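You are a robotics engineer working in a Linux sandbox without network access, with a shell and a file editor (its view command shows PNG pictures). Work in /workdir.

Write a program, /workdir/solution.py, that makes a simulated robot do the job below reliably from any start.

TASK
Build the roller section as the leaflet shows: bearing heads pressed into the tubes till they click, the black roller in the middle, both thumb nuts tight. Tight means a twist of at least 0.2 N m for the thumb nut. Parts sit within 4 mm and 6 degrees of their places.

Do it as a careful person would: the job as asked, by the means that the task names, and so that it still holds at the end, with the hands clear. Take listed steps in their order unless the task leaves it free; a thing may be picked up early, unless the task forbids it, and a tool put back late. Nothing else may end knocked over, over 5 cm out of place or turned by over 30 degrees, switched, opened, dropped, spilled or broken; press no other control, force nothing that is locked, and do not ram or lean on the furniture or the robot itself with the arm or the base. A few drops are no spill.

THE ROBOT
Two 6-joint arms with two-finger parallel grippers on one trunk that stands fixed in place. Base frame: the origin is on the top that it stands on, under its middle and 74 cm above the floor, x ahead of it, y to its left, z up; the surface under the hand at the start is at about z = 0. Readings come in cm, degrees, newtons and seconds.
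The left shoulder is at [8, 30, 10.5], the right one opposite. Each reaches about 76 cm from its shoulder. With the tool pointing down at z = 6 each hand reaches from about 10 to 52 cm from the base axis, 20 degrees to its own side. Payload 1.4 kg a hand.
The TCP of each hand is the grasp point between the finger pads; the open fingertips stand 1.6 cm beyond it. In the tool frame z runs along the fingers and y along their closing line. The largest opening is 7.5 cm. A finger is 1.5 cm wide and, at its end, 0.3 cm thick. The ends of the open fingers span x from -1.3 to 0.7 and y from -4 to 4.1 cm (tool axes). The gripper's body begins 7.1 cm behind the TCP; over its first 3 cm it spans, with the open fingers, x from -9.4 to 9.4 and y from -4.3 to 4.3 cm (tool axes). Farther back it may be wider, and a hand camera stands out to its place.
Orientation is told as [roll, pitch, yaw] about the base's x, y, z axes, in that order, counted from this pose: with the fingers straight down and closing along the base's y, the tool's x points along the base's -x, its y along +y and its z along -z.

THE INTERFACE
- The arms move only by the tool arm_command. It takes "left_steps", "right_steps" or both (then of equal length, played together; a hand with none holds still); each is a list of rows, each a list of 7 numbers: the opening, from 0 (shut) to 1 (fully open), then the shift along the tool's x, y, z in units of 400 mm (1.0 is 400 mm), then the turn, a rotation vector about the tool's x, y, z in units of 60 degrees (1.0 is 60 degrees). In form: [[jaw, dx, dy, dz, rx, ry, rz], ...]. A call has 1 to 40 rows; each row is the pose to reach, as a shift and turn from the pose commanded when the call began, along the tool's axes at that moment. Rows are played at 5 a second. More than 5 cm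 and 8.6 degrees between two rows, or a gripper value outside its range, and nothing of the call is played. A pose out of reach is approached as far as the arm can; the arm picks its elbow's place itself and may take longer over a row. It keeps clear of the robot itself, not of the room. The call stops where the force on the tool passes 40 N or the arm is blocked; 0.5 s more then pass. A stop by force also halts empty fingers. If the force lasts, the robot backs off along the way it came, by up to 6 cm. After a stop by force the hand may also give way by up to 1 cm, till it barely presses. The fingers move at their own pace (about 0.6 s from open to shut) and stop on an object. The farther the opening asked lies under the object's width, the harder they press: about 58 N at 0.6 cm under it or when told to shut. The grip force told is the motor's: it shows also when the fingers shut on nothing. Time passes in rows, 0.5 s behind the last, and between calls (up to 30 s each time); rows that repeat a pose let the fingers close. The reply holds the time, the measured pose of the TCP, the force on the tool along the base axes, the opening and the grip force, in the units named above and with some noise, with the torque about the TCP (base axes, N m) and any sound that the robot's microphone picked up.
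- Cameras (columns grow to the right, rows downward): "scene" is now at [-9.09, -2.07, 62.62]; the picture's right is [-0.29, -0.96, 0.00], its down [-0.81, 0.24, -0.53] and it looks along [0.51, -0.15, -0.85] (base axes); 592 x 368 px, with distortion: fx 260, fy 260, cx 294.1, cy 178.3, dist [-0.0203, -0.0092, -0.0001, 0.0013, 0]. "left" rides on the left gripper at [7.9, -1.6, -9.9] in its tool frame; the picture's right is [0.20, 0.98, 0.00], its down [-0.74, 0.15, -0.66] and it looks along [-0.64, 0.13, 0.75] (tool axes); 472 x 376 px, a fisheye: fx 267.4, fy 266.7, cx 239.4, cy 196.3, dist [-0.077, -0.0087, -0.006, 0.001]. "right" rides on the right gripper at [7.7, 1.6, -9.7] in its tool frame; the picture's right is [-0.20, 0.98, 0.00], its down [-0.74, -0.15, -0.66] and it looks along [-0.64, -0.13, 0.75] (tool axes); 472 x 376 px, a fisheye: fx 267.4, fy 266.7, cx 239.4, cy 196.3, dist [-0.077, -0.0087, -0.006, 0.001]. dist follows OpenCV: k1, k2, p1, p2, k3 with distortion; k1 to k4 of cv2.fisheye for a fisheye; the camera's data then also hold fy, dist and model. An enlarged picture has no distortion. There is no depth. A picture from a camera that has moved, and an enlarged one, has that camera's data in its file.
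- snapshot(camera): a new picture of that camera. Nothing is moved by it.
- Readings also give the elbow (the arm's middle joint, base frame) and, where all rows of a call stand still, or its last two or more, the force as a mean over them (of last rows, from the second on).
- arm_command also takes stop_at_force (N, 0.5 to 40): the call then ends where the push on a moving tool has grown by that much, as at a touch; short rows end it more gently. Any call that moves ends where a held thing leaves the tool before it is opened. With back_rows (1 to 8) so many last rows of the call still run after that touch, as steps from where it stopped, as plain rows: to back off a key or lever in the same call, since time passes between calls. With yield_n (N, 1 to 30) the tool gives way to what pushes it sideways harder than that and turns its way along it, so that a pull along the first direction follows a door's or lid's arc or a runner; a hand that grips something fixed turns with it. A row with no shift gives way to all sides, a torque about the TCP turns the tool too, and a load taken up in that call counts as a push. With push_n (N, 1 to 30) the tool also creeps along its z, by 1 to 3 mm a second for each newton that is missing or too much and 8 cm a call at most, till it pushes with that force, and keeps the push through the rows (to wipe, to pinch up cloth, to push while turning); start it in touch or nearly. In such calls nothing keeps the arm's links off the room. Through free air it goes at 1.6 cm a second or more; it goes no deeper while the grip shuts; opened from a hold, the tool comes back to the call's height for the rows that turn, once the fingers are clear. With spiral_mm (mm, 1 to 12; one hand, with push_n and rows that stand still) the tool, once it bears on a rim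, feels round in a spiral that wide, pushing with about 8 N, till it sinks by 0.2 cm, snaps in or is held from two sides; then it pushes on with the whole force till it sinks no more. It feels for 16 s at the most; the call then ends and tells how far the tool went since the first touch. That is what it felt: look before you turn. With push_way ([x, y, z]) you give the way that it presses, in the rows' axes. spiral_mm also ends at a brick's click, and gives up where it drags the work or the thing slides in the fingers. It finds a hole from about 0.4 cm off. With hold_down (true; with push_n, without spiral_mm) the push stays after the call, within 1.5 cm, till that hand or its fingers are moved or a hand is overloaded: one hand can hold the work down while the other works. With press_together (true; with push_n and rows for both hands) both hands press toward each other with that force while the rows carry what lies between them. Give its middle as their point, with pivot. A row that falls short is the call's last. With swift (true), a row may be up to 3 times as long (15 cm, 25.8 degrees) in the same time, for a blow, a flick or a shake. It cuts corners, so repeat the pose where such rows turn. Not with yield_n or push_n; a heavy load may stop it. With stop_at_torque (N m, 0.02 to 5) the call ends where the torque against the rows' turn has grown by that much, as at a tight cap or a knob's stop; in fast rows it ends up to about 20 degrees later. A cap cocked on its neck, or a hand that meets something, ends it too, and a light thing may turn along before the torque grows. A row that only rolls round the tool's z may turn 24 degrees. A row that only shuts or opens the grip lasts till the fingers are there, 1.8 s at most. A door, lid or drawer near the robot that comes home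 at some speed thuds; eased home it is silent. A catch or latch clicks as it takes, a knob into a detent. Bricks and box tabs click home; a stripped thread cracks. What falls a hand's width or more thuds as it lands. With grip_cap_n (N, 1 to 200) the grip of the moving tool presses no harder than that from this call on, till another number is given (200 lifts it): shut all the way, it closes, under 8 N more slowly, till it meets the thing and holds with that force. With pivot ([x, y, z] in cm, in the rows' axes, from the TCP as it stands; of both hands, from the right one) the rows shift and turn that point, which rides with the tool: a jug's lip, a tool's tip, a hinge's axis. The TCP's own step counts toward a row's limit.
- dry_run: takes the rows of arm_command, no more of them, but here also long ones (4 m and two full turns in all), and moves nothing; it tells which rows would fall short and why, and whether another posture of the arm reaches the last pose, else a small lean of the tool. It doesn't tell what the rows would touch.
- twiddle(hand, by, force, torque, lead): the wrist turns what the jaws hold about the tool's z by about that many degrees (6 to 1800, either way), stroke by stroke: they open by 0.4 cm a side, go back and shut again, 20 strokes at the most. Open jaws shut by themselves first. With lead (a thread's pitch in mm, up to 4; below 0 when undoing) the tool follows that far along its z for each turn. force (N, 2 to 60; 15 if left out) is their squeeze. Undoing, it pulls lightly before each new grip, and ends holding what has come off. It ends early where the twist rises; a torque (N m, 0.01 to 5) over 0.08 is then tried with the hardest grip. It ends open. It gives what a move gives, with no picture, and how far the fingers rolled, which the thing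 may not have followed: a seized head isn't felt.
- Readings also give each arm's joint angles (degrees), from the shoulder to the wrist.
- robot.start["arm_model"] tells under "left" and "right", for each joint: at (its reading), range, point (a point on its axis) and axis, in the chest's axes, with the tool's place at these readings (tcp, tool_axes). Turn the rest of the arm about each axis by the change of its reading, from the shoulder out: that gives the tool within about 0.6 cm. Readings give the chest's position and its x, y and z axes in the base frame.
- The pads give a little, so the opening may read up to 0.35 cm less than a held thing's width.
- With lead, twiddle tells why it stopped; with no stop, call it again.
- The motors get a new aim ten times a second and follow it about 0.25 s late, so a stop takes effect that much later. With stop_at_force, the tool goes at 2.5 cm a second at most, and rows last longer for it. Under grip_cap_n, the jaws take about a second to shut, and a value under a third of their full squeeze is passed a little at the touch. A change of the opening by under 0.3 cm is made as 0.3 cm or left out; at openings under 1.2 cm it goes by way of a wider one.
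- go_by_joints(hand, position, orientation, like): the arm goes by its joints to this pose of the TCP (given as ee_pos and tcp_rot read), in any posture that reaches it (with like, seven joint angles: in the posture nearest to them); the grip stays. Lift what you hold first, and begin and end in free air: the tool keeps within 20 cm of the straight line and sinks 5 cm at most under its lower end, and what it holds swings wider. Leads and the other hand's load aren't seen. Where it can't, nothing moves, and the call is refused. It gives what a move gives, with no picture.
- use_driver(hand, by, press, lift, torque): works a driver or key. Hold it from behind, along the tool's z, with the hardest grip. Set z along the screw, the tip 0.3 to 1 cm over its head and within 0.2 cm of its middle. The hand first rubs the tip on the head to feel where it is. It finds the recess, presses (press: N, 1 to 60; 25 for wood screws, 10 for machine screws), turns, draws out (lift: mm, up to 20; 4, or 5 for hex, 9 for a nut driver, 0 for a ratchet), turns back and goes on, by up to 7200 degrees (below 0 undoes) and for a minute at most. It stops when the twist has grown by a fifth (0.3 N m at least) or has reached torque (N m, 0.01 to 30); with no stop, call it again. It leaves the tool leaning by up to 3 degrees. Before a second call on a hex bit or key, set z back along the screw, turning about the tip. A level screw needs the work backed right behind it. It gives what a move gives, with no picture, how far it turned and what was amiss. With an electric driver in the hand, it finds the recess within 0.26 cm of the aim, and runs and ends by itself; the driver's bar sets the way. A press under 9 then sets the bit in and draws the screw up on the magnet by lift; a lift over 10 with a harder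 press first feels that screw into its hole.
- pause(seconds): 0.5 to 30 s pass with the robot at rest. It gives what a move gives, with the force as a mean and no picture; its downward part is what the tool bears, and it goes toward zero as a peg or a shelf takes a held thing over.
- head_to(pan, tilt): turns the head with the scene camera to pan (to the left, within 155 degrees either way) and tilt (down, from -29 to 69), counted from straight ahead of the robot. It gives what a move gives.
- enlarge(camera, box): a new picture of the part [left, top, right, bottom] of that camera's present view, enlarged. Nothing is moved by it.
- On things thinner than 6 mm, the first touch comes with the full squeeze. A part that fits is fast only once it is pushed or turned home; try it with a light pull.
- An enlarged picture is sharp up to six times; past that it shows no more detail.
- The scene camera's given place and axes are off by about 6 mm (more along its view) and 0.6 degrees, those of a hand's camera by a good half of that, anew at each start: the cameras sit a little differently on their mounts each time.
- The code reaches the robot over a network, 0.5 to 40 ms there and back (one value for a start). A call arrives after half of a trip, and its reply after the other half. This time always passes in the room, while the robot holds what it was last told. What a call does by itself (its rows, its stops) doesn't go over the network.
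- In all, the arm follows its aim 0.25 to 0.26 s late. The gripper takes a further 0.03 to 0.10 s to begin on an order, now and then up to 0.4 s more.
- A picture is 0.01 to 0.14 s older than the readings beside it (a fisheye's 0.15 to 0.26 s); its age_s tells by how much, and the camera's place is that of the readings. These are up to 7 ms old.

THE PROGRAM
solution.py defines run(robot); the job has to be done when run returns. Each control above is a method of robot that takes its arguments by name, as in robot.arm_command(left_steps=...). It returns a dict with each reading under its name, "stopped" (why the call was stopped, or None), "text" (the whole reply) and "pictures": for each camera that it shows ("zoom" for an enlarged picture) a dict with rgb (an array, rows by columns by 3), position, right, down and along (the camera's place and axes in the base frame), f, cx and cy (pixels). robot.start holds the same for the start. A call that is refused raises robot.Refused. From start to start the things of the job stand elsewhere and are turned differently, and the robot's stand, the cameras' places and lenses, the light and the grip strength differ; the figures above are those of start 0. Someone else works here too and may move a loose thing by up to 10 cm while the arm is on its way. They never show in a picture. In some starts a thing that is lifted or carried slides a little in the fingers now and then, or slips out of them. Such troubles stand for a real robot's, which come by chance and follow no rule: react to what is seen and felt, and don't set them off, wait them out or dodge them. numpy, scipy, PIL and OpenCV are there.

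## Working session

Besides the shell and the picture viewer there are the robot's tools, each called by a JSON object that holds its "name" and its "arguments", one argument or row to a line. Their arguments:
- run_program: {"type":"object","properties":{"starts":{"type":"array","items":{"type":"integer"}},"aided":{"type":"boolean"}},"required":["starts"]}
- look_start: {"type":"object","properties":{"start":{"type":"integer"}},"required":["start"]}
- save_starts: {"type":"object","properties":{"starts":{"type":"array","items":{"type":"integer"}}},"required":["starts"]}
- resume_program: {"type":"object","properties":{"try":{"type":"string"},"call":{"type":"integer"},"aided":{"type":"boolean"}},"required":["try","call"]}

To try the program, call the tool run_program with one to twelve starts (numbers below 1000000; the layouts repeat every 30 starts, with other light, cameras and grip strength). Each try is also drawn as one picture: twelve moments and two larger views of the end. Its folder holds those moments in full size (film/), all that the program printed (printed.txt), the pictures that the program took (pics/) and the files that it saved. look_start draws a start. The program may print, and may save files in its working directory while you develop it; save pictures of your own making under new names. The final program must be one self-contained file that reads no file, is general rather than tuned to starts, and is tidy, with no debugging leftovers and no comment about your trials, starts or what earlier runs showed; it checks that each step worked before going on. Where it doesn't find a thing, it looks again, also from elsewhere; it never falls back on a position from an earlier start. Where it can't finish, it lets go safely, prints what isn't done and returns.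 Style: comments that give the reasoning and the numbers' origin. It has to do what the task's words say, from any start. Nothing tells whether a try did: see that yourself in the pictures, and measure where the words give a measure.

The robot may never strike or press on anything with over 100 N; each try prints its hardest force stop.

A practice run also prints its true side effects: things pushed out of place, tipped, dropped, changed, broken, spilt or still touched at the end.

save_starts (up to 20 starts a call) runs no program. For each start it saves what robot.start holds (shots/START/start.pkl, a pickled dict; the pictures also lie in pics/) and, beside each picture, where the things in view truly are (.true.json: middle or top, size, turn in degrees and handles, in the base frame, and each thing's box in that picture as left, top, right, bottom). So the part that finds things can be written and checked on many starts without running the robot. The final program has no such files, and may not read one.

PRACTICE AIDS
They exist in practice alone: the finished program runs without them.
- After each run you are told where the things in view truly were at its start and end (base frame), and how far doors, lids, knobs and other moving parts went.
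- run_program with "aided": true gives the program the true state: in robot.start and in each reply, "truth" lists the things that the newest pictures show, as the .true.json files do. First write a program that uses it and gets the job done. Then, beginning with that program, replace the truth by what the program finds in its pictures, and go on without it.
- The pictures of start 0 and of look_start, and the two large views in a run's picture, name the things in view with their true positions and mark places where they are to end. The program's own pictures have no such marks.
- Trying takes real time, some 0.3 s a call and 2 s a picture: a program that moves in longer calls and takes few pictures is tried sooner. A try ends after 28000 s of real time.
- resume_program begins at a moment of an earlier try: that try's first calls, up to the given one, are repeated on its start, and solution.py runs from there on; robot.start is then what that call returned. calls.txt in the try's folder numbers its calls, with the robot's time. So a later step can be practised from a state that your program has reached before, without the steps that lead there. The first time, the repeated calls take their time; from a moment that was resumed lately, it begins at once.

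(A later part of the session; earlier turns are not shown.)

```bash
cd /workdir; ls; wc -l src/*.py; cat mk.sh; cat dev/x0.py; cat dev/dbg.py
```

```text
__pycache__
dev
mk.sh
pics
runs
shots
solution.py
src
start0
tmp
    22 src/p0_head.py
    82 src/p1_geo.py
   206 src/p2_shapes.py
   224 src/p3_vision.py
   108 src/p4_kin.py
   153 src/p5_find.py
    62 src/p5b_kinds.py
   329 src/p6_arm.py
   327 src/p7_cell.py
   351 src/p8_hands.py
   337 src/p9_job.py
  2201 total
#!/bin/bash
# mk.sh main.py [checkpoint.pkl] : development build
cd /workdir; cat src/p[0-9]*.py "$1" > solution.py
if [ -n "$2" ]; then python -c "
import base64,zlib,sys; print('RESUME=',base64.b64encode(zlib.compress(open('$2','rb').read())))" >> solution.py; fi
cat dev/dbg.py >> solution.py; python -m py_compile solution.py; wc -l solution.py
# ---- development only
import pickle as _pk, time as _tm, traceback as _tb
np.set_printoptions(precision=2,suppress=True,linewidth=220)
_out=open('out.txt','w'); _S={'t':0,'n':0,'truth':None,'p':0}; _LOG=[]; _VIEWS=[]; _FITS=[]
def note(*a):
    _out.write(f"[{_S['n']}|{_S['t']:.0f}] "+' '.join(f'{x:.2f}' if isinstance(x,(float,np.floating)) else str(x) for x in a)+'\n'); _out.flush()
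class _Proxy:
    def __init__(s,robot): s._r=robot; s.start=robot.start; s.Refused=robot.Refused; _LOG.append(('start',{},_strip(robot.start))); _S['truth']=robot.start.get('truth')
    def __getattr__(s,name):
        def f(**k):
            _S['n']+=1
            try: r=getattr(s._r,name)(**k)
            except s.Refused as e:
                note('REFUSED',name,str(e)[:300]); _LOG.append((name,k,{'refused':str(e)})); raise
            _S['t']=r.get('time_s',_S['t']); _S['truth']=r.get('truth',_S['truth']); _LOG.append((name,k,_strip(r)))
            ex=[l for l in r['text'].split('\n') if l and not l.startswith(('left_','right_','time_s','chest','head pan')) and 'joints allow a turn' not in l]
            _S['p']+=len(r.get('pictures') or {})
            if name not in('snapshot','enlarge') and ex and not (len(ex)==1 and len(ex[0])<0): note('  >',name,' / '.join(ex)[:400])
            return r
        return f
def _strip(r): return {k:({c:{a:(b.shape if a=='rgb' else b) for a,b in p.items()} for c,p in v.items()} if k=='pictures' else v) for k,v in r.items()}
_vi=View.__init__
def _vinit(s,picture,T,balls=np.zeros((0,4))):
    _vi(s,picture,T,balls); s.id=len(_VIEWS); p=dict(picture)
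    if 'position' not in p: cv2.imwrite(f'survey{s.id}.png',p['rgb'][...,::-1]); p['rgb']=f'survey{s.id}.png'
    else: p['rgb']=_S['p']
    _VIEWS.append((p,T,balls.astype(np.float32)))
View.__init__=_vinit
for _k,_l in (('STEEL',STEEL),('BLACK',BLACK)):
    for _i,_s in enumerate(_l): _s.key=f'{_k}[{_i}]'
for _k in ('FRAME','HEAD','GUIDE','NUT','BOARD','BLOCK','LEAFLET','LEAFLET_FOOT'): globals()[_k].key=_k
def true_of(thing,T=None):
    m=carry(thing.T if T is None else T,thing.shape.middle[None])[0]; n={'steel tube':'steel','black tube':'rubber'}.get(thing.kind.name,thing.kind.name) if thing.kind else 'roller frame'
    c=[t for t in _S['truth'] or [] if n in t['name'] and 'centre' in t]
    return (min(c,key=lambda t:norm(np.array(t['centre'])-m)),m) if c else (None,m)
def true_error(thing,T=None):
    t,m=true_of(thing,T)
    return '' if t is None else f"err{(m-t['centre']).round(2)} t{t['tilt']}"
class _P(_pk.Pickler):
    def persistent_id(s,o):
        if isinstance(o,Shape) and hasattr(o,'key'): return o.key
        if isinstance(o,_Proxy): return 'robot'
def checkpoint(job,label=''):
    r=job.reply; job.reply={k:v for k,v in r.items() if k!='pictures'}; note('CHECKPOINT',label)
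    with open(f"ck{_S['n']}.pkl",'wb') as f: _P(f).dump(job)
    job.reply=r
def restore(robot,blob):
    import io,base64,zlib
    class U(_pk.Unpickler):
        def persistent_load(s,k): return robot if k=='robot' else eval(k)
        def find_class(s,m,n): return globals()[n] if isinstance(globals().get(n),type) and not m.startswith(('numpy','scipy')) else super().find_class(m,n)
    return U(io.BytesIO(zlib.decompress(base64.b64decode(blob)))).load()
import sys as _sys,types as _ty
_m=_sys.modules['_sol']=_ty.ModuleType('_sol')
for _k,_v in list(globals().items()):
    if isinstance(_v,type) and _v.__module__==globals().get('__name__','builtins'): _v.__module__='_sol'; setattr(_m,_k,_v)
def _name(shape):
    if isinstance(shape,Assembly): return f'ASM({len(shape.parts)-1})'
    return getattr(shape,'key',None) or next((k for k,v in globals().items() if v is shape),None)
_fit=fit
def fit(view,shape,guess,cov,others=(),search=True):
    s=_fit(view,shape,guess,cov,others,search)
    if isinstance(_VIEWS[view.id][0]['rgb'],int): _FITS.append(dict(view=view.id,n=_S['n'],shape=_name(shape),guess=guess,cov=cov,others=[(_name(o.shape),o.T) for o in others],T=s.T,edges=s.edges,colour=s.colour,count=s.count,search=search))
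    return s
_EXTRA={'follow':[]}
_follow=Arm.follow
def _f(s,path,pace=1.,force=0*Z):
    w0=s.way.copy(); _follow(s,path,pace,force); q=s.q()
    _EXTRA['follow'].append(dict(n=_S['n'],hand=s.hand,q0=path[0],goal=path[-1],q=q,way=s.way.copy(),way0=w0,burden=s.burden(q),load=s.load(q),lag=s.aim-s.motors,trim=s.trim.copy(),pace=pace,force=force,sure=s.aim_sure,
        held=s.held.name if s.held else '',miss=gap(s.true.forward(q),s.true.forward(path[-1])),last=path[-1]-refined(path)[-4:][0],by=_sys._getframe(1).f_code.co_name))
Arm.follow=_f
RESUME=globals().get('RESUME')
_run=run
def run(robot):
    t=_tm.time()
    try: _run(_Proxy(robot))
    except BaseException: note(_tb.format_exc()); print(_tb.format_exc()[-600:])
    finally:
        note('real',_tm.time()-t,'cpu',_tm.process_time()); _pk.dump(dict(log=_LOG,views=_VIEWS,fits=_FITS,extra=_EXTRA),open('dbg.pkl','wb'))
```

```bash
cd /workdir; cat src/p0*.py src/p1*.py src/p2*.py src/p3*.py
```

```text
"""Build the roller section with two arms.

Lengths are in cm, angles in radians, forces in N. A pose is a 4 x 4 matrix in the base frame.
"""
import copy

import cv2
import numpy as np
from scipy.optimize import least_squares
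from scipy.sparse.csgraph import dijkstra
from scipy.spatial.distance import cdist
from scipy.spatial.transform import Rotation

DEG = np.pi / 180
X, Y, Z = np.eye(3)
RANDOM = np.random.default_rng(0)


class Setback(Exception):
    """A step did not go as planned; it is tried anew from what is seen then."""


# ---------------------------------------------------------------- poses

def pose(place=(0, 0, 0), turn=(0, 0, 0)):
    """Poses from places and rotation vectors; both may be arrays of them."""
    place, turn = np.broadcast_arrays(np.asarray(place, float), np.asarray(turn, float))
    out = np.zeros(place.shape[:-1] + (4, 4))
    out[..., :3, :3] = Rotation.from_rotvec(turn.reshape(-1, 3).copy()).as_matrix().reshape(turn.shape + (3,))
    out[..., :3, 3] = place
    out[..., 3, 3] = 1
    return out


def spin(axis, angles):
    return pose(turn=np.multiply.outer(angles, axis))


def inverse(T):
    return np.linalg.inv(T)


def carry(T, points):
    """Points (n x 3) given in the frame T, in the outer frame; T may be an array of poses."""
    return points @ np.swapaxes(T[..., :3, :3], -1, -2) + T[..., None, :3, 3]


def rotvec(R):
    return Rotation.from_matrix(R.reshape(-1, 3, 3)).as_rotvec().reshape(R.shape[:-2] + (3,))


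def nudged(T, step):
    """T shifted by step[:3] and turned about its own origin by step[3:], in the outer axes."""
    out = pose(turn=step[..., 3:]) @ T
    out[..., :3, 3] = T[..., :3, 3] + step[..., :3]
    return out


def gap(T, base):
    """The step that nudges base to T."""
    turn = rotvec(T[..., :3, :3] @ np.swapaxes(base[..., :3, :3], -1, -2))
    return np.concatenate([T[..., :3, 3] - base[..., :3, 3], turn], -1)


def shifted(T, by):
    return pose(by) @ T


def norm(v):
    return np.sqrt(np.einsum('...i,...i', v, v))


def unit(v):
    return v / (norm(v)[..., None] + 1e-12)


def angle(a, b):
    return np.arccos(np.clip(np.sum(unit(a) * unit(b), -1), -1, 1))


def pointed(T, direction):
    """T turned the shortest way so that its z axis lies along direction."""
    axis = np.cross(T[:3, 2], direction) + 1e-9 * T[:3, 0]
    return nudged(T, np.r_[0, 0, 0, unit(axis) * angle(T[:3, 2], direction)])


def nearest_turn(T, like):
    """T turned about its own z axis so that it is most like another pose."""
    return shifted(pointed(like, T[:3, 2]), T[:3, 3] - like[:3, 3])


def spread(shift, degrees, axes=None):
    """Covariance of a pose from its standard deviations, along the axes of the pose `axes` if given."""
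    cov = np.diag(np.r_[np.broadcast_to(shift, 3), np.broadcast_to(degrees, 3) * DEG] ** 2)
    both = np.kron(np.eye(2), np.eye(3) if axes is None else axes[:3, :3])
    return both @ cov @ both.T


def slopes(function, at, step=1e-4):
    """Jacobian by differences; the derivatives run along the last axis."""
    base = function(at)
    return np.stack([(function(at + step * e) - base) / step for e in np.eye(len(at))], -1)


# ---------------------------------------------------------------- shapes

def box(xs, ys, zs, tint=None):
    low, high = np.array([xs, ys, zs], float).T
    return (low + high) / 2, (high - low) / 2, False, tint


def rod(radius, zs, tint=None, at=(0, 0)):
    return np.r_[at, np.mean(zs)], np.array([radius, radius, (zs[1] - zs[0]) / 2]), True, tint


def circle(count):
    turns = (np.arange(count) + .5) * 2 * np.pi / count
    return np.c_[np.cos(turns), np.sin(turns), np.zeros(count)]


def between(a, b, pitch):
    """Points about `pitch` apart on a line, leaving out its ends."""
    a, b = np.asarray(a, float), np.asarray(b, float)
    count = max(1, int(round(norm(b - a) / pitch)))
    return a + np.outer((np.arange(count) + .5) / count, b - a)


def box_lines(centre, half):
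    return [(centre + half * (a * p + b * q - r), centre + half * (a * p + b * q + r))
            for p, q, r in ((X, Y, Z), (Y, Z, X), (Z, X, Y)) for a in (-1, 1) for b in (-1, 1)]


class Shape:
    """Boxes and upright rods, with the edges that show in a picture: lines, rings and the rods' outlines.

    A ring is (radius, z) about the shape's z axis. Edges are sampled `pitch` apart.
    """

    def __init__(self, solids, rings=(), lines=(), pitch=.5):
        self.solids, self.rings, self.lines, self.pitch = list(solids), list(rings), list(lines), pitch
        self.centres, self.halves, self.round = (np.array([s[i] for s in solids]) for i in range(3))
        points, ways = [np.zeros((0, 3))], [np.zeros((0, 3))]
        for radius, z in rings:
            out = circle(int(2 * np.pi * radius / pitch) + 4)
            points.append(radius * out + z * Z)
            ways.append(np.cross(Z, out))
        for a, b in lines:
            points.append(between(a, b, pitch))
            ways.append(np.tile(unit(np.subtract(b, a)), (len(points[-1]), 1)))
        self.points, self.ways = np.vstack(points), np.vstack(ways)
        patches = [self._surface(*solid[:3]) for solid in solids]
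        self.skin = np.vstack(patches)
        self.tints = np.repeat([solid[3] for solid in solids], [len(p) for p in patches])
        self.low, self.high = (self.centres - self.halves).min(0), (self.centres + self.halves).max(0)
        self.middle, self.size = (self.low + self.high) / 2, norm(self.high - self.low)
        self.ends = np.array([self.low, self.high]) * Z

    def _surface(self, centre, half, is_round):
        pitch = 2 * self.pitch
        if is_round:
            out = half[0] * circle(int(2 * np.pi * half[0] / pitch) + 3)
            rims = [out + z for z in between(-half * Z, half * Z, pitch)]
            return centre + np.vstack(rims + [.85 * out + side * half * Z for side in (-1, 1)])
        faces = [side * half * r + a + between(-half * q, half * q, pitch)
                 for p, q, r in ((X, Y, Z), (Y, Z, X), (Z, X, Y)) for side in (-1, 1)
                 for a in between(-half * p, half * p, pitch)]
        return centre + np.vstack(faces)

    def distance(self, points):
        """Signed distance of points, given in the shape's frame."""
        best = np.inf
        for centre, half, is_round, _ in self.solids:
            d = np.abs(points - centre)
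            if is_round:
                d = np.stack([np.hypot(d[..., 0], d[..., 1]), d[..., 2]], -1) - half[1:]
            else:
                d = d - half
            best = np.minimum(best, norm(np.maximum(d, 0)) + np.minimum(d.max(-1), 0))
        return best

    def hides(self, eye, points, shrink=.02):
        """Whether the shape stands between the eye and each point."""
        start, half = eye - self.centres, np.maximum(self.halves - shrink, .01)
        way = (points - eye)[:, None] + 1e-9
        ends = (np.stack([-half, half])[:, None] - start) / way
        enter, leave = ends.min(0).max(-1), ends.max(0).min(-1)
        a, b = (way[..., :2] ** 2).sum(-1), (way[..., :2] * start[:, :2]).sum(-1)
        root = np.sqrt(np.maximum(b * b - a * ((start[:, :2] ** 2).sum(-1) - half[:, 0] ** 2), 0))
        enter = np.where(self.round, np.maximum(enter, (-b - root) / a), enter)
        leave = np.where(self.round, np.minimum(leave, (-b + root) / a), leave)
        return (np.maximum(enter, 0) < np.minimum(leave, 1)).any(1)

    def outline(self, eye):
        """Points and directions of the edges that the shape itself does not hide from the eye."""
        points, ways = [self.points], [self.ways]
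        for centre, half in zip(self.centres[self.round], self.halves[self.round]):
            toward = (eye - centre) * (X + Y)
            if norm(toward) > 1.5 * half[0]:
                near = half[0] / norm(toward)
                for side in (-1, 1):
                    foot = centre + half[0] * (near * unit(toward)
                                               + side * np.sqrt(1 - near ** 2) * np.cross(Z, unit(toward)))
                    points.append(between(foot - half * Z, foot + half * Z, self.pitch))
                    ways.append(np.tile(Z, (len(points[-1]), 1)))
        points, ways = np.vstack(points), np.vstack(ways)
        keep = ~self.hides(eye, points) & (np.abs(np.sum(ways * unit(points - eye), 1)) < .95)
        return points[keep], ways[keep]


class Assembly:
    """Shapes at fixed poses, which serve together as one shape."""

    def __init__(self, parts):
        self.parts = [(shape, T, inverse(T)) for shape, T in parts]
        self.points = np.vstack([carry(T, shape.points) for shape, T, _ in self.parts])
        self.skin = np.vstack([carry(T, shape.skin) for shape, T, _ in self.parts])
        self.tints = np.concatenate([shape.tints for shape, *_ in self.parts])
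        self.low, self.high = (f(np.vstack([self.points, self.skin]), 0) for f in (np.min, np.max))
        self.middle, self.size = (self.low + self.high) / 2, norm(self.high - self.low)

    def distance(self, points):
        return np.min([shape.distance(carry(back, points)) for shape, _, back in self.parts], 0)

    def hides(self, eye, points, shrink=.02):
        return np.any([shape.hides(carry(back, eye[None])[0], carry(back, points), shrink)
                       for shape, _, back in self.parts], 0)

    def outline(self, eye):
        edges = [(T, *shape.outline(carry(back, eye[None])[0])) for shape, T, back in self.parts]
        points = np.vstack([carry(T, points) for T, points, _ in edges])
        keep = ~self.hides(eye, points)
        return points[keep], np.vstack([ways @ T[:3, :3].T for T, _, ways in edges])[keep]


# The kit's measures, taken from enlarged pictures of its parts.
# Frame: x runs along its walls; it is the same when turned by half a turn.
WALL_TOP, WALL_IN, WALL_OUT, FRAME_END, FEET, PLATE = 5., 7.4, 9., 11.25, .28, .8
NOTCH_PITCH, NOTCH_HALF, NOTCH_FLOOR, NOTCH_BEVEL = 7.5, .55, 3.6, .3
STUD, STUD_TOP, PIN_TOP = np.array([3.75, -8.2, 0]), 8.7, 6.45


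def frame_shape():
    profile = [(-FRAME_END, FEET), (-FRAME_END, WALL_TOP)]
    for middle in NOTCH_PITCH * np.arange(-1, 2):
        flank = [(NOTCH_HALF + NOTCH_BEVEL, WALL_TOP), (NOTCH_HALF, WALL_TOP - NOTCH_BEVEL), (NOTCH_HALF, NOTCH_FLOOR)]
        profile += [(middle - x, z) for x, z in flank] + [(middle + x, z) for x, z in flank[::-1]]
    profile += [(FRAME_END, WALL_TOP), (FRAME_END, FEET)]
    length = (-FRAME_END, FRAME_END)
    solids, lines = [box(length, (-WALL_OUT, WALL_OUT), (FEET, PLATE), 'plain')], []
    for side in (-1, 1):
        across = sorted((side * WALL_IN, side * WALL_OUT))
        solids.append(box(length, across, (FEET, NOTCH_FLOOR), 'plain'))
        for middle in NOTCH_PITCH * np.arange(-1.5, 2):
            ends = middle + np.array([-1, 1]) * (NOTCH_PITCH / 2 - NOTCH_HALF)
            solids.append(box(np.clip(ends, *length), across, (NOTCH_FLOOR, WALL_TOP - NOTCH_BEVEL)))
            ends -= np.array([-1, 1]) * NOTCH_BEVEL
            solids.append(box(np.clip(ends, *length), across, (WALL_TOP - NOTCH_BEVEL, WALL_TOP), 'plain'))
        solids.append(rod(.28, (WALL_TOP, STUD_TOP), at=side * STUD[:2]))
        solids.append(rod(.3, (WALL_TOP, PIN_TOP - .2), at=side * STUD[:2] * (-1, 1)))
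        for y in across:
            lines += [((a[0], y, a[1]), (b[0], y, b[1])) for a, b in zip(profile, profile[1:])]
        lines += [((x, across[0], z), (x, across[1], z)) for x, z in profile[1:-1]]
        lines += [((-FRAME_END, side * y, z), (FRAME_END, side * y, z)) for y, z in ((WALL_OUT, FEET), (WALL_IN, PLATE))]
        lines += [((side * FRAME_END, -y, z), (side * FRAME_END, y, z)) for y, z in ((WALL_OUT, FEET), (WALL_IN, PLATE))]
    return Shape(solids, lines=lines, pitch=.8)


FRAME = frame_shape()
# Head: z runs from the plug to the axle, from the face of the flange that meets the tube.
PLUG, FLANGE, HUB_TOP, AXLE_TOP, AXLE_RADIUS = 1.4, .35, .8, 2.45, .5
HEAD_RODS = [(2.5, (0, FLANGE), 'blue'), (1.2, (FLANGE, HUB_TOP - .1), None), (AXLE_RADIUS, (HUB_TOP - .1, AXLE_TOP - .1), None)]
HEAD_RINGS = [(2.5, 0), (2.5, FLANGE), (1.65, FLANGE + .06), (1.2, HUB_TOP - .1), (.4, AXLE_TOP)]
HEAD = Shape([rod(*part) for part in HEAD_RODS] + [rod(2.24, (.2 - PLUG, 0), 'blue'), rod(2., (-PLUG, .2 - PLUG))],
             rings=HEAD_RINGS + [(2.02, -PLUG)], pitch=.35)
TUBE_RADIUS, TUBE_END = 2.5, 6.5


def roller_shape(tint, heads):
    """A tube with no head, with one at its +z end, or with two."""
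    solids, rings = [rod(TUBE_RADIUS, (-TUBE_END, TUBE_END), tint)], []
    for end in (1, -1)[:heads]:
        solids += [rod(radius, np.sort(end * (TUBE_END + np.array(zs))), tint) for radius, zs, tint in HEAD_RODS]
        rings += [(radius, end * (TUBE_END + z)) for radius, z in HEAD_RINGS]
    for end in (1, -1)[heads:]:
        rings += [(TUBE_RADIUS, end * TUBE_END), (2.28, end * TUBE_END)]
    return Shape(solids, rings, pitch=.45)


STEEL, BLACK = ([roller_shape(tint, heads) for heads in range(3)] for tint in ('pale', 'dark'))
# Guide: z runs along it, x along its two holes.
GUIDE_HALF = np.array([1.2, .9, 11.25])
GUIDE = Shape([box(*np.outer(GUIDE_HALF, (-1, 1)), 'yellow')], lines=box_lines(np.zeros(3), GUIDE_HALF) + [
    (centre + .35 * a[[2, 0, 1]], centre + .35 * b[[2, 0, 1]])
    for centre in (x * X + z * Z for x in (-1.2, 1.2) for z in (-3.75, 3.75))
    for a, b in zip(circle(10), np.roll(circle(10), 1, 0))])
# Nut: z runs from its collar to its knurled head, from the collar's face.
NUT_RADIUS, NUT_COLLAR, NUT_TOP = 1.31, .7, 1.8
NUT = Shape([rod(NUT_RADIUS, (NUT_COLLAR, NUT_TOP), 'dim'), rod(.69, (0, NUT_COLLAR), 'dim')],
            rings=[(NUT_RADIUS, NUT_COLLAR), (NUT_RADIUS, NUT_TOP), (.69, 0), (.34, 0), (.34, NUT_TOP)], pitch=.25)
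BOARD_TOP = 1.2
BOARD = Shape([box((-13, 13), (-13.5, 13.5), (0, BOARD_TOP), 'plain')],
              lines=box_lines(BOARD_TOP / 2 * Z, np.array([13, 13.5, BOARD_TOP / 2])), pitch=1.5)
# The leaflet, an A3 sheet on a board that leans back; the survey shows its lowest strip.
LEAFLET_LEAN = 28.5
LEAFLET_FOOT = Shape([box((0, .3), (-21.3, 21.3), (0, 8), 'pale')], pitch=1., lines=[
    (-21.3 * Y, 21.3 * Y), *((y * Y, y * Y + 8 * Z) for y in (-21.3, 21.3))])
LEAFLET = Shape([box((-.3, 15), (-21.6, 21.6), (-8, 30))], pitch=9)
BLOCK = Shape([rod(2.5, (0, 2.4), 'plain')], rings=[(2.5, 0), (2.5, 2.4), (1.3, 2.4)])


# ---------------------------------------------------------------- pictures

def camera_pose(picture):
    T = pose(picture['position'])
    T[:3, :3] = Rotation.from_matrix(np.array([picture[k] for k in ('right', 'down', 'along')]).T).as_matrix()
    return T


class Lens:
    """Maps points in a camera's frame to pixels."""

    def __init__(self, picture):
        self.focal = np.array([picture['f'], picture.get('fy', picture['f'])])
        self.centre = np.array([picture['cx'], picture['cy']])
        self.dist = picture.get('dist')
        self.fisheye = picture.get('model') == 'fisheye'
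        self.size = np.array(picture['rgb'].shape[1::-1])

    def pixels(self, points):
        flat = points[..., :2] / np.maximum(points[..., 2:], .1)
        radius = norm(flat)[..., None] + 1e-9
        if self.fisheye:
            off = np.arctan(radius)
            flat = flat * off * np.polyval([*self.dist[::-1], 1], off * off) / radius
        elif self.dist is not None:
            flat = flat * np.polyval([self.dist[1], self.dist[0], 1], np.minimum(radius, 2) ** 2)
        return flat * self.focal + self.centre

    def covers(self, pixels, rim=4):
        inside = ((pixels > rim) & (pixels < self.size - 1 - rim)).all(-1)
        # The fisheye's picture ends in a circle of about 255 px.
        return inside & (norm(pixels - self.centre) < 245) if self.fisheye else inside


class View:
    """A picture with the true pose of its camera, prepared for matching edges and colours."""
    BINS = 8

    def __init__(self, picture, T, balls=np.zeros((0, 4))):
        self.lens, self.T, self.balls, self.rgb = Lens(picture), T, balls, picture['rgb']
        red, green, blue = cv2.split(cv2.GaussianBlur(self.rgb.astype(np.float32), (0, 0), 1.2) + 8)
        grey = (red + green + blue) / 3
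        # Ratios, so that neither the light's strength nor a shadow matters much.
        light, greenness, untinted = grey / np.median(grey), green / np.maximum(red, blue), np.abs(red - blue) < .3 * grey
        self.colours = {'blue': (blue > 1.45 * red) & (blue > 1.12 * green),
                        'yellow': (red > 1.6 * blue) & (green > 1.4 * blue) & (green > .62 * red),
                        'top': greenness > 1.07, 'dark': (light < .7) & untinted,
                        # Blackened steel may glint or mirror the top; unlike a shadow on the top it is hardly green.
                        'dim': untinted & ((light < .9) & (greenness < 1.12) | (light < .4))}
        self.colours['plain'] = ~(self.colours['top'] | self.colours['blue'] | (red > 1.6 * blue))
        self.colours['pale'] = self.colours['plain'] & ~self.colours['dark']
        # Colour counts extra: grey metal and the green top can be equally bright.
        planes = cv2.GaussianBlur(self.rgb.astype(np.float32), (0, 0), .8)
        planes += .6 * (planes - planes.mean(2, keepdims=True))
        self.dx, self.dy = (cv2.Sobel(planes, cv2.CV_32F, i, 1 - i) / 8 for i in (1, 0))
        xx, yy, xy = (np.einsum('ijk,ijk->ij', a, b) for a, b in ((self.dx,) * 2, (self.dy,) * 2, (self.dx, self.dy)))
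        strength = np.sqrt((xx + yy + np.hypot(xx - yy, 2 * xy)) / 2)
        self.faint = 2.2 * max(np.percentile(strength, 35), .6)
        facing = np.arctan2(2 * xy, xx - yy) / 2
        edges = cv2.Canny(*((20 * strength * f(facing)).astype(np.int16) for f in (np.cos, np.sin)),
                          20 * self.faint, 32 * self.faint, L2gradient=True) > 0
        bins = facing * self.BINS / np.pi
        self.to_edge = np.stack([cv2.distanceTransform(
            np.uint8(~edges | (np.abs((bins - k + self.BINS / 2) % self.BINS - self.BINS / 2) > .9)), cv2.DIST_L2, 3)
            for k in range(self.BINS)])

    def project(self, T, points):
        return self.lens.pixels(carry(inverse(self.T) @ T, points))

    def scale(self, T):
        """Pixels per cm at T."""
        return self.lens.focal[0] / norm(T[:3, 3] - self.T[:3, 3])

    def shows(self, T, points, others, near=False):
        """Which points are in the picture and hidden neither by the arms nor by other things."""
        eye, world = self.T[:3, 3], carry(T, points)
        keep = self.lens.covers(self.project(T, points))
        reach, centres = norm(world - eye), self.balls[:, :3] - eye
        along = unit(world - eye) @ centres.T
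        keep &= ~((norm(centres) ** 2 - along ** 2 < (1.4 * self.balls[:, 3]) ** 2)
                  & (along > 2 * self.balls[:, 3]) & (along < reach[:, None])).any(1)
        for other in others:
            local = carry(inverse(other.T), np.vstack([eye, world]))
            keep &= ~other.shape.hides(local[0], local[1:], shrink=-.1 if near else .1)
        return keep

    def edges(self, shape, T, others=(), hidden=False):
        """The edge points of a shape at T that should show, and their normals in the picture."""
        points, ways = shape.outline((inverse(T) @ self.T)[:3, 3])
        keep = slice(None) if hidden else self.shows(T, points, others)
        along = unit(self.project(T, points[keep] + .01 * ways[keep]) - self.project(T, points[keep]))
        return points[keep], along[:, ::-1] * (1, -1)

    def patches(self, shape, T, others=(), hidden=False):
        """The points on the coloured faces of a shape at T that should show, and their colours."""
        eye = (inverse(T) @ self.T)[:3, 3]
        pick = np.flatnonzero(shape.tints.astype(bool))
        pick = pick[::1 + len(pick) // 200]
        pick = pick[~shape.hides(eye, shape.skin[pick] + .05 * unit(eye - shape.skin[pick]), shrink=0)]
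        if not hidden:
            pick = pick[self.shows(T, shape.skin[pick], others)]
        return shape.skin[pick], shape.tints[pick]

    def sample(self, maps, pixels, *first):
        u, v = (np.clip(np.rint(pixels[..., i]).astype(int), 0, self.lens.size[i] - 1) for i in (0, 1))
        return maps[(*first, v, u)]

    def bins(self, normals):
        return np.rint(np.arctan2(normals[:, 1], normals[:, 0]) * self.BINS / np.pi).astype(int) % self.BINS

    def colour_share(self, T, points, tints):
        pixels = self.project(T, points)
        return sum(self.sample(self.colours[tint], pixels[..., tints == tint, :]).sum(-1)
                   for tint in set(tints)) / max(len(tints), 1)

    def offsets(self, pixels, normals, reach):
        """How far along its normal each point lies from the nearest edge of its direction; 99 with none in reach."""
        steps = np.arange(-np.ceil(reach) - 1, np.ceil(reach) + 2)
        where = (pixels[:, None] + steps[:, None] * normals[:, None]).astype(np.float32)
        dx, dy = (cv2.remap(d, where, None, cv2.INTER_CUBIC) for d in (self.dx, self.dy))
        nx, ny = normals.T[:, :, None, None]
        across, along = norm(dx * nx + dy * ny), norm(dy * nx - dx * ny)
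        before, here, after = across[:, :-2], across[:, 1:-1], across[:, 2:]
        peak = (here >= before) & (here > after) & (here > self.faint) & (along[:, 1:-1] < .6 * here)
        peak &= here > .25 * across.max(1, keepdims=True)
        found = np.where(peak, steps[1:-1] + .5 * (after - before) / np.maximum(2 * here - before - after, 1e-6), 99)
        return found[np.arange(len(found)), np.abs(found).argmin(1)]


SURE = .9      # a match of the right thing scores 1 to 1.4, a chance one seldom reaches this


class Sight:
    """A shape's pose as fitted to a picture, with its covariance and the share of edges and colours that agree."""

    def __init__(self, T, cov, edges=0., weakest=0., colour=0., count=0):
        self.T, self.cov, self.edges, self.colour, self.count = T, cov, edges, colour, count
        self.weakest = weakest      # the share among the edges of the direction that agrees least
        self.score = edges + .5 * min(colour, .8)
        self.clear = self.score > SURE or edges > .6        # from close by, steel takes the colour of what it mirrors


def sensitivity(view, T, points, normals):
    """Pixels that each edge point moves along its normal for a step of the pose."""
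    moved = view.project(nudged(T, np.vstack([np.zeros(6), 1e-4 * np.eye(6)])), points)
    return np.einsum('kni,ni->nk', moved[1:] - moved[0], normals) / 1e-4


def anneal(view, shape, guess, cov, others):
    """Search the poses that cov allows for the one whose edges and colours match best, from coarse to fine."""
    root = np.linalg.cholesky(cov)
    blur = max(view.scale(guess) * shape.size / 40, 1.5)
    crowd, best = None, guess
    while True:
        points, normals = view.edges(shape, best, others)
        if len(points) < 8:
            return best
        pick = RANDOM.permutation(len(points))[:90]
        points, normals = points[pick], normals[pick]
        patch, tints = (a[::3] for a in view.patches(shape, best, others))
        # Steps are drawn so that each moves the edges by about the present blur.
        effect = sensitivity(view, best, points, normals) @ root / blur
        stiffness = np.eye(6) + effect.T @ effect / len(points)
        if crowd is None:
            crowd = RANDOM.normal(size=(int(np.clip(60 * np.sqrt(np.linalg.det(stiffness)), 200, 12000)), 6))
            crowd[0] = 0
        else:
            steps = RANDOM.normal(size=(400, 6)) @ np.linalg.cholesky(np.linalg.inv(stiffness)).T
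            crowd = np.vstack([crowd, crowd[RANDOM.integers(len(crowd), size=400)] + .6 * steps])
        poses = nudged(guess, crowd @ root.T)
        near = view.sample(view.to_edge, view.project(poses, points), view.bins(normals))
        merit = (1 / (1 + (near / blur) ** 2)).mean(1) + .4 * view.colour_share(poses, patch, tints)
        order = np.argsort(.002 * norm(crowd) ** 2 - merit)
        crowd, best = crowd[order[:25]], poses[order[0]]
        if blur < 1.2:
            return best
        blur *= .78


def fit(view, shape, guess, cov, others=(), search=True):
    """The most likely pose of a shape in a view, given a guess with its covariance."""
    T = anneal(view, shape, guess, cov, others) if search else guess
    prior = np.linalg.inv(cov)
    # Edges are found to about 0.4 px, and the shapes are true to about 0.015 cm.
    noise = np.hypot(.4, .015 * view.scale(T))
    for width in noise * np.array([4, 3, 2.5, 2, 2, 2]):
        points, normals = view.edges(shape, T, others)
        if len(points) < 8:
            return Sight(guess, cov)
        miss = view.offsets(view.project(T, points), normals, 2 * width)
        effect = sensitivity(view, T, points, normals)
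        # Neighbouring points err together, so all of them count as 30 at the most.
        weight = np.maximum(1 - (miss / (2 * width)) ** 2, 0) ** 2 * min(1, 30 / len(points)) / noise ** 2
        known = prior + effect.T @ (weight[:, None] * effect)
        T = nudged(T, np.linalg.solve(known, effect.T @ (weight * miss) - prior @ gap(T, guess)))
    agree = 1 / (1 + (miss / (2 * noise)) ** 4)
    shares = np.linalg.eigvals(np.linalg.solve(normals.T @ normals + np.eye(2), normals.T @ (agree[:, None] * normals)))
    return Sight(T, np.linalg.inv(known), agree.mean(), shares.real.min(),
                 view.colour_share(T, *view.patches(shape, T, others)), len(points))


TOP_COLOUR = np.array([98, 124, 100])


def stitched(tiles, focal=1000):
    """One picture from enlarged tiles that share a camera pose."""
    lenses = [Lens(tile) for tile in tiles]
    corners = np.array([(np.array([(0, 0), lens.size - 1]) - lens.centre) / lens.focal for lens in lenses]) * focal
    centre = -np.floor(corners.min((0, 1)))
    size = np.ceil(corners.max((0, 1)) + centre).astype(int)
    rgb, filled = np.zeros((size[1], size[0], 3), np.float32), np.zeros(size[::-1], bool)
    for tile, lens in zip(tiles, lenses):
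        grow = focal / lens.focal
        warp = np.c_[np.diag(grow), centre - grow * lens.centre], tuple(size), None
        layer = cv2.warpAffine(np.float32(tile['rgb']), *warp, cv2.INTER_CUBIC, cv2.BORDER_REPLICATE)
        inside = cv2.warpAffine(np.ones(lens.size[::-1], np.uint8), *warp, cv2.INTER_NEAREST) > 0
        if (inside & filled).any():     # each tile has its own exposure
            layer *= np.median((rgb[inside & filled] + 1) / (layer[inside & filled] + 1))
        rgb[~filled] = layer[~filled]
        filled |= inside
    rgb *= TOP_COLOUR / np.median(rgb, (0, 1))      # the top fills most of it: this undoes the light's cast
    return {'rgb': np.uint8(np.clip(rgb, 0, 255)), 'f': focal, 'cx': centre[0], 'cy': centre[1]}
```

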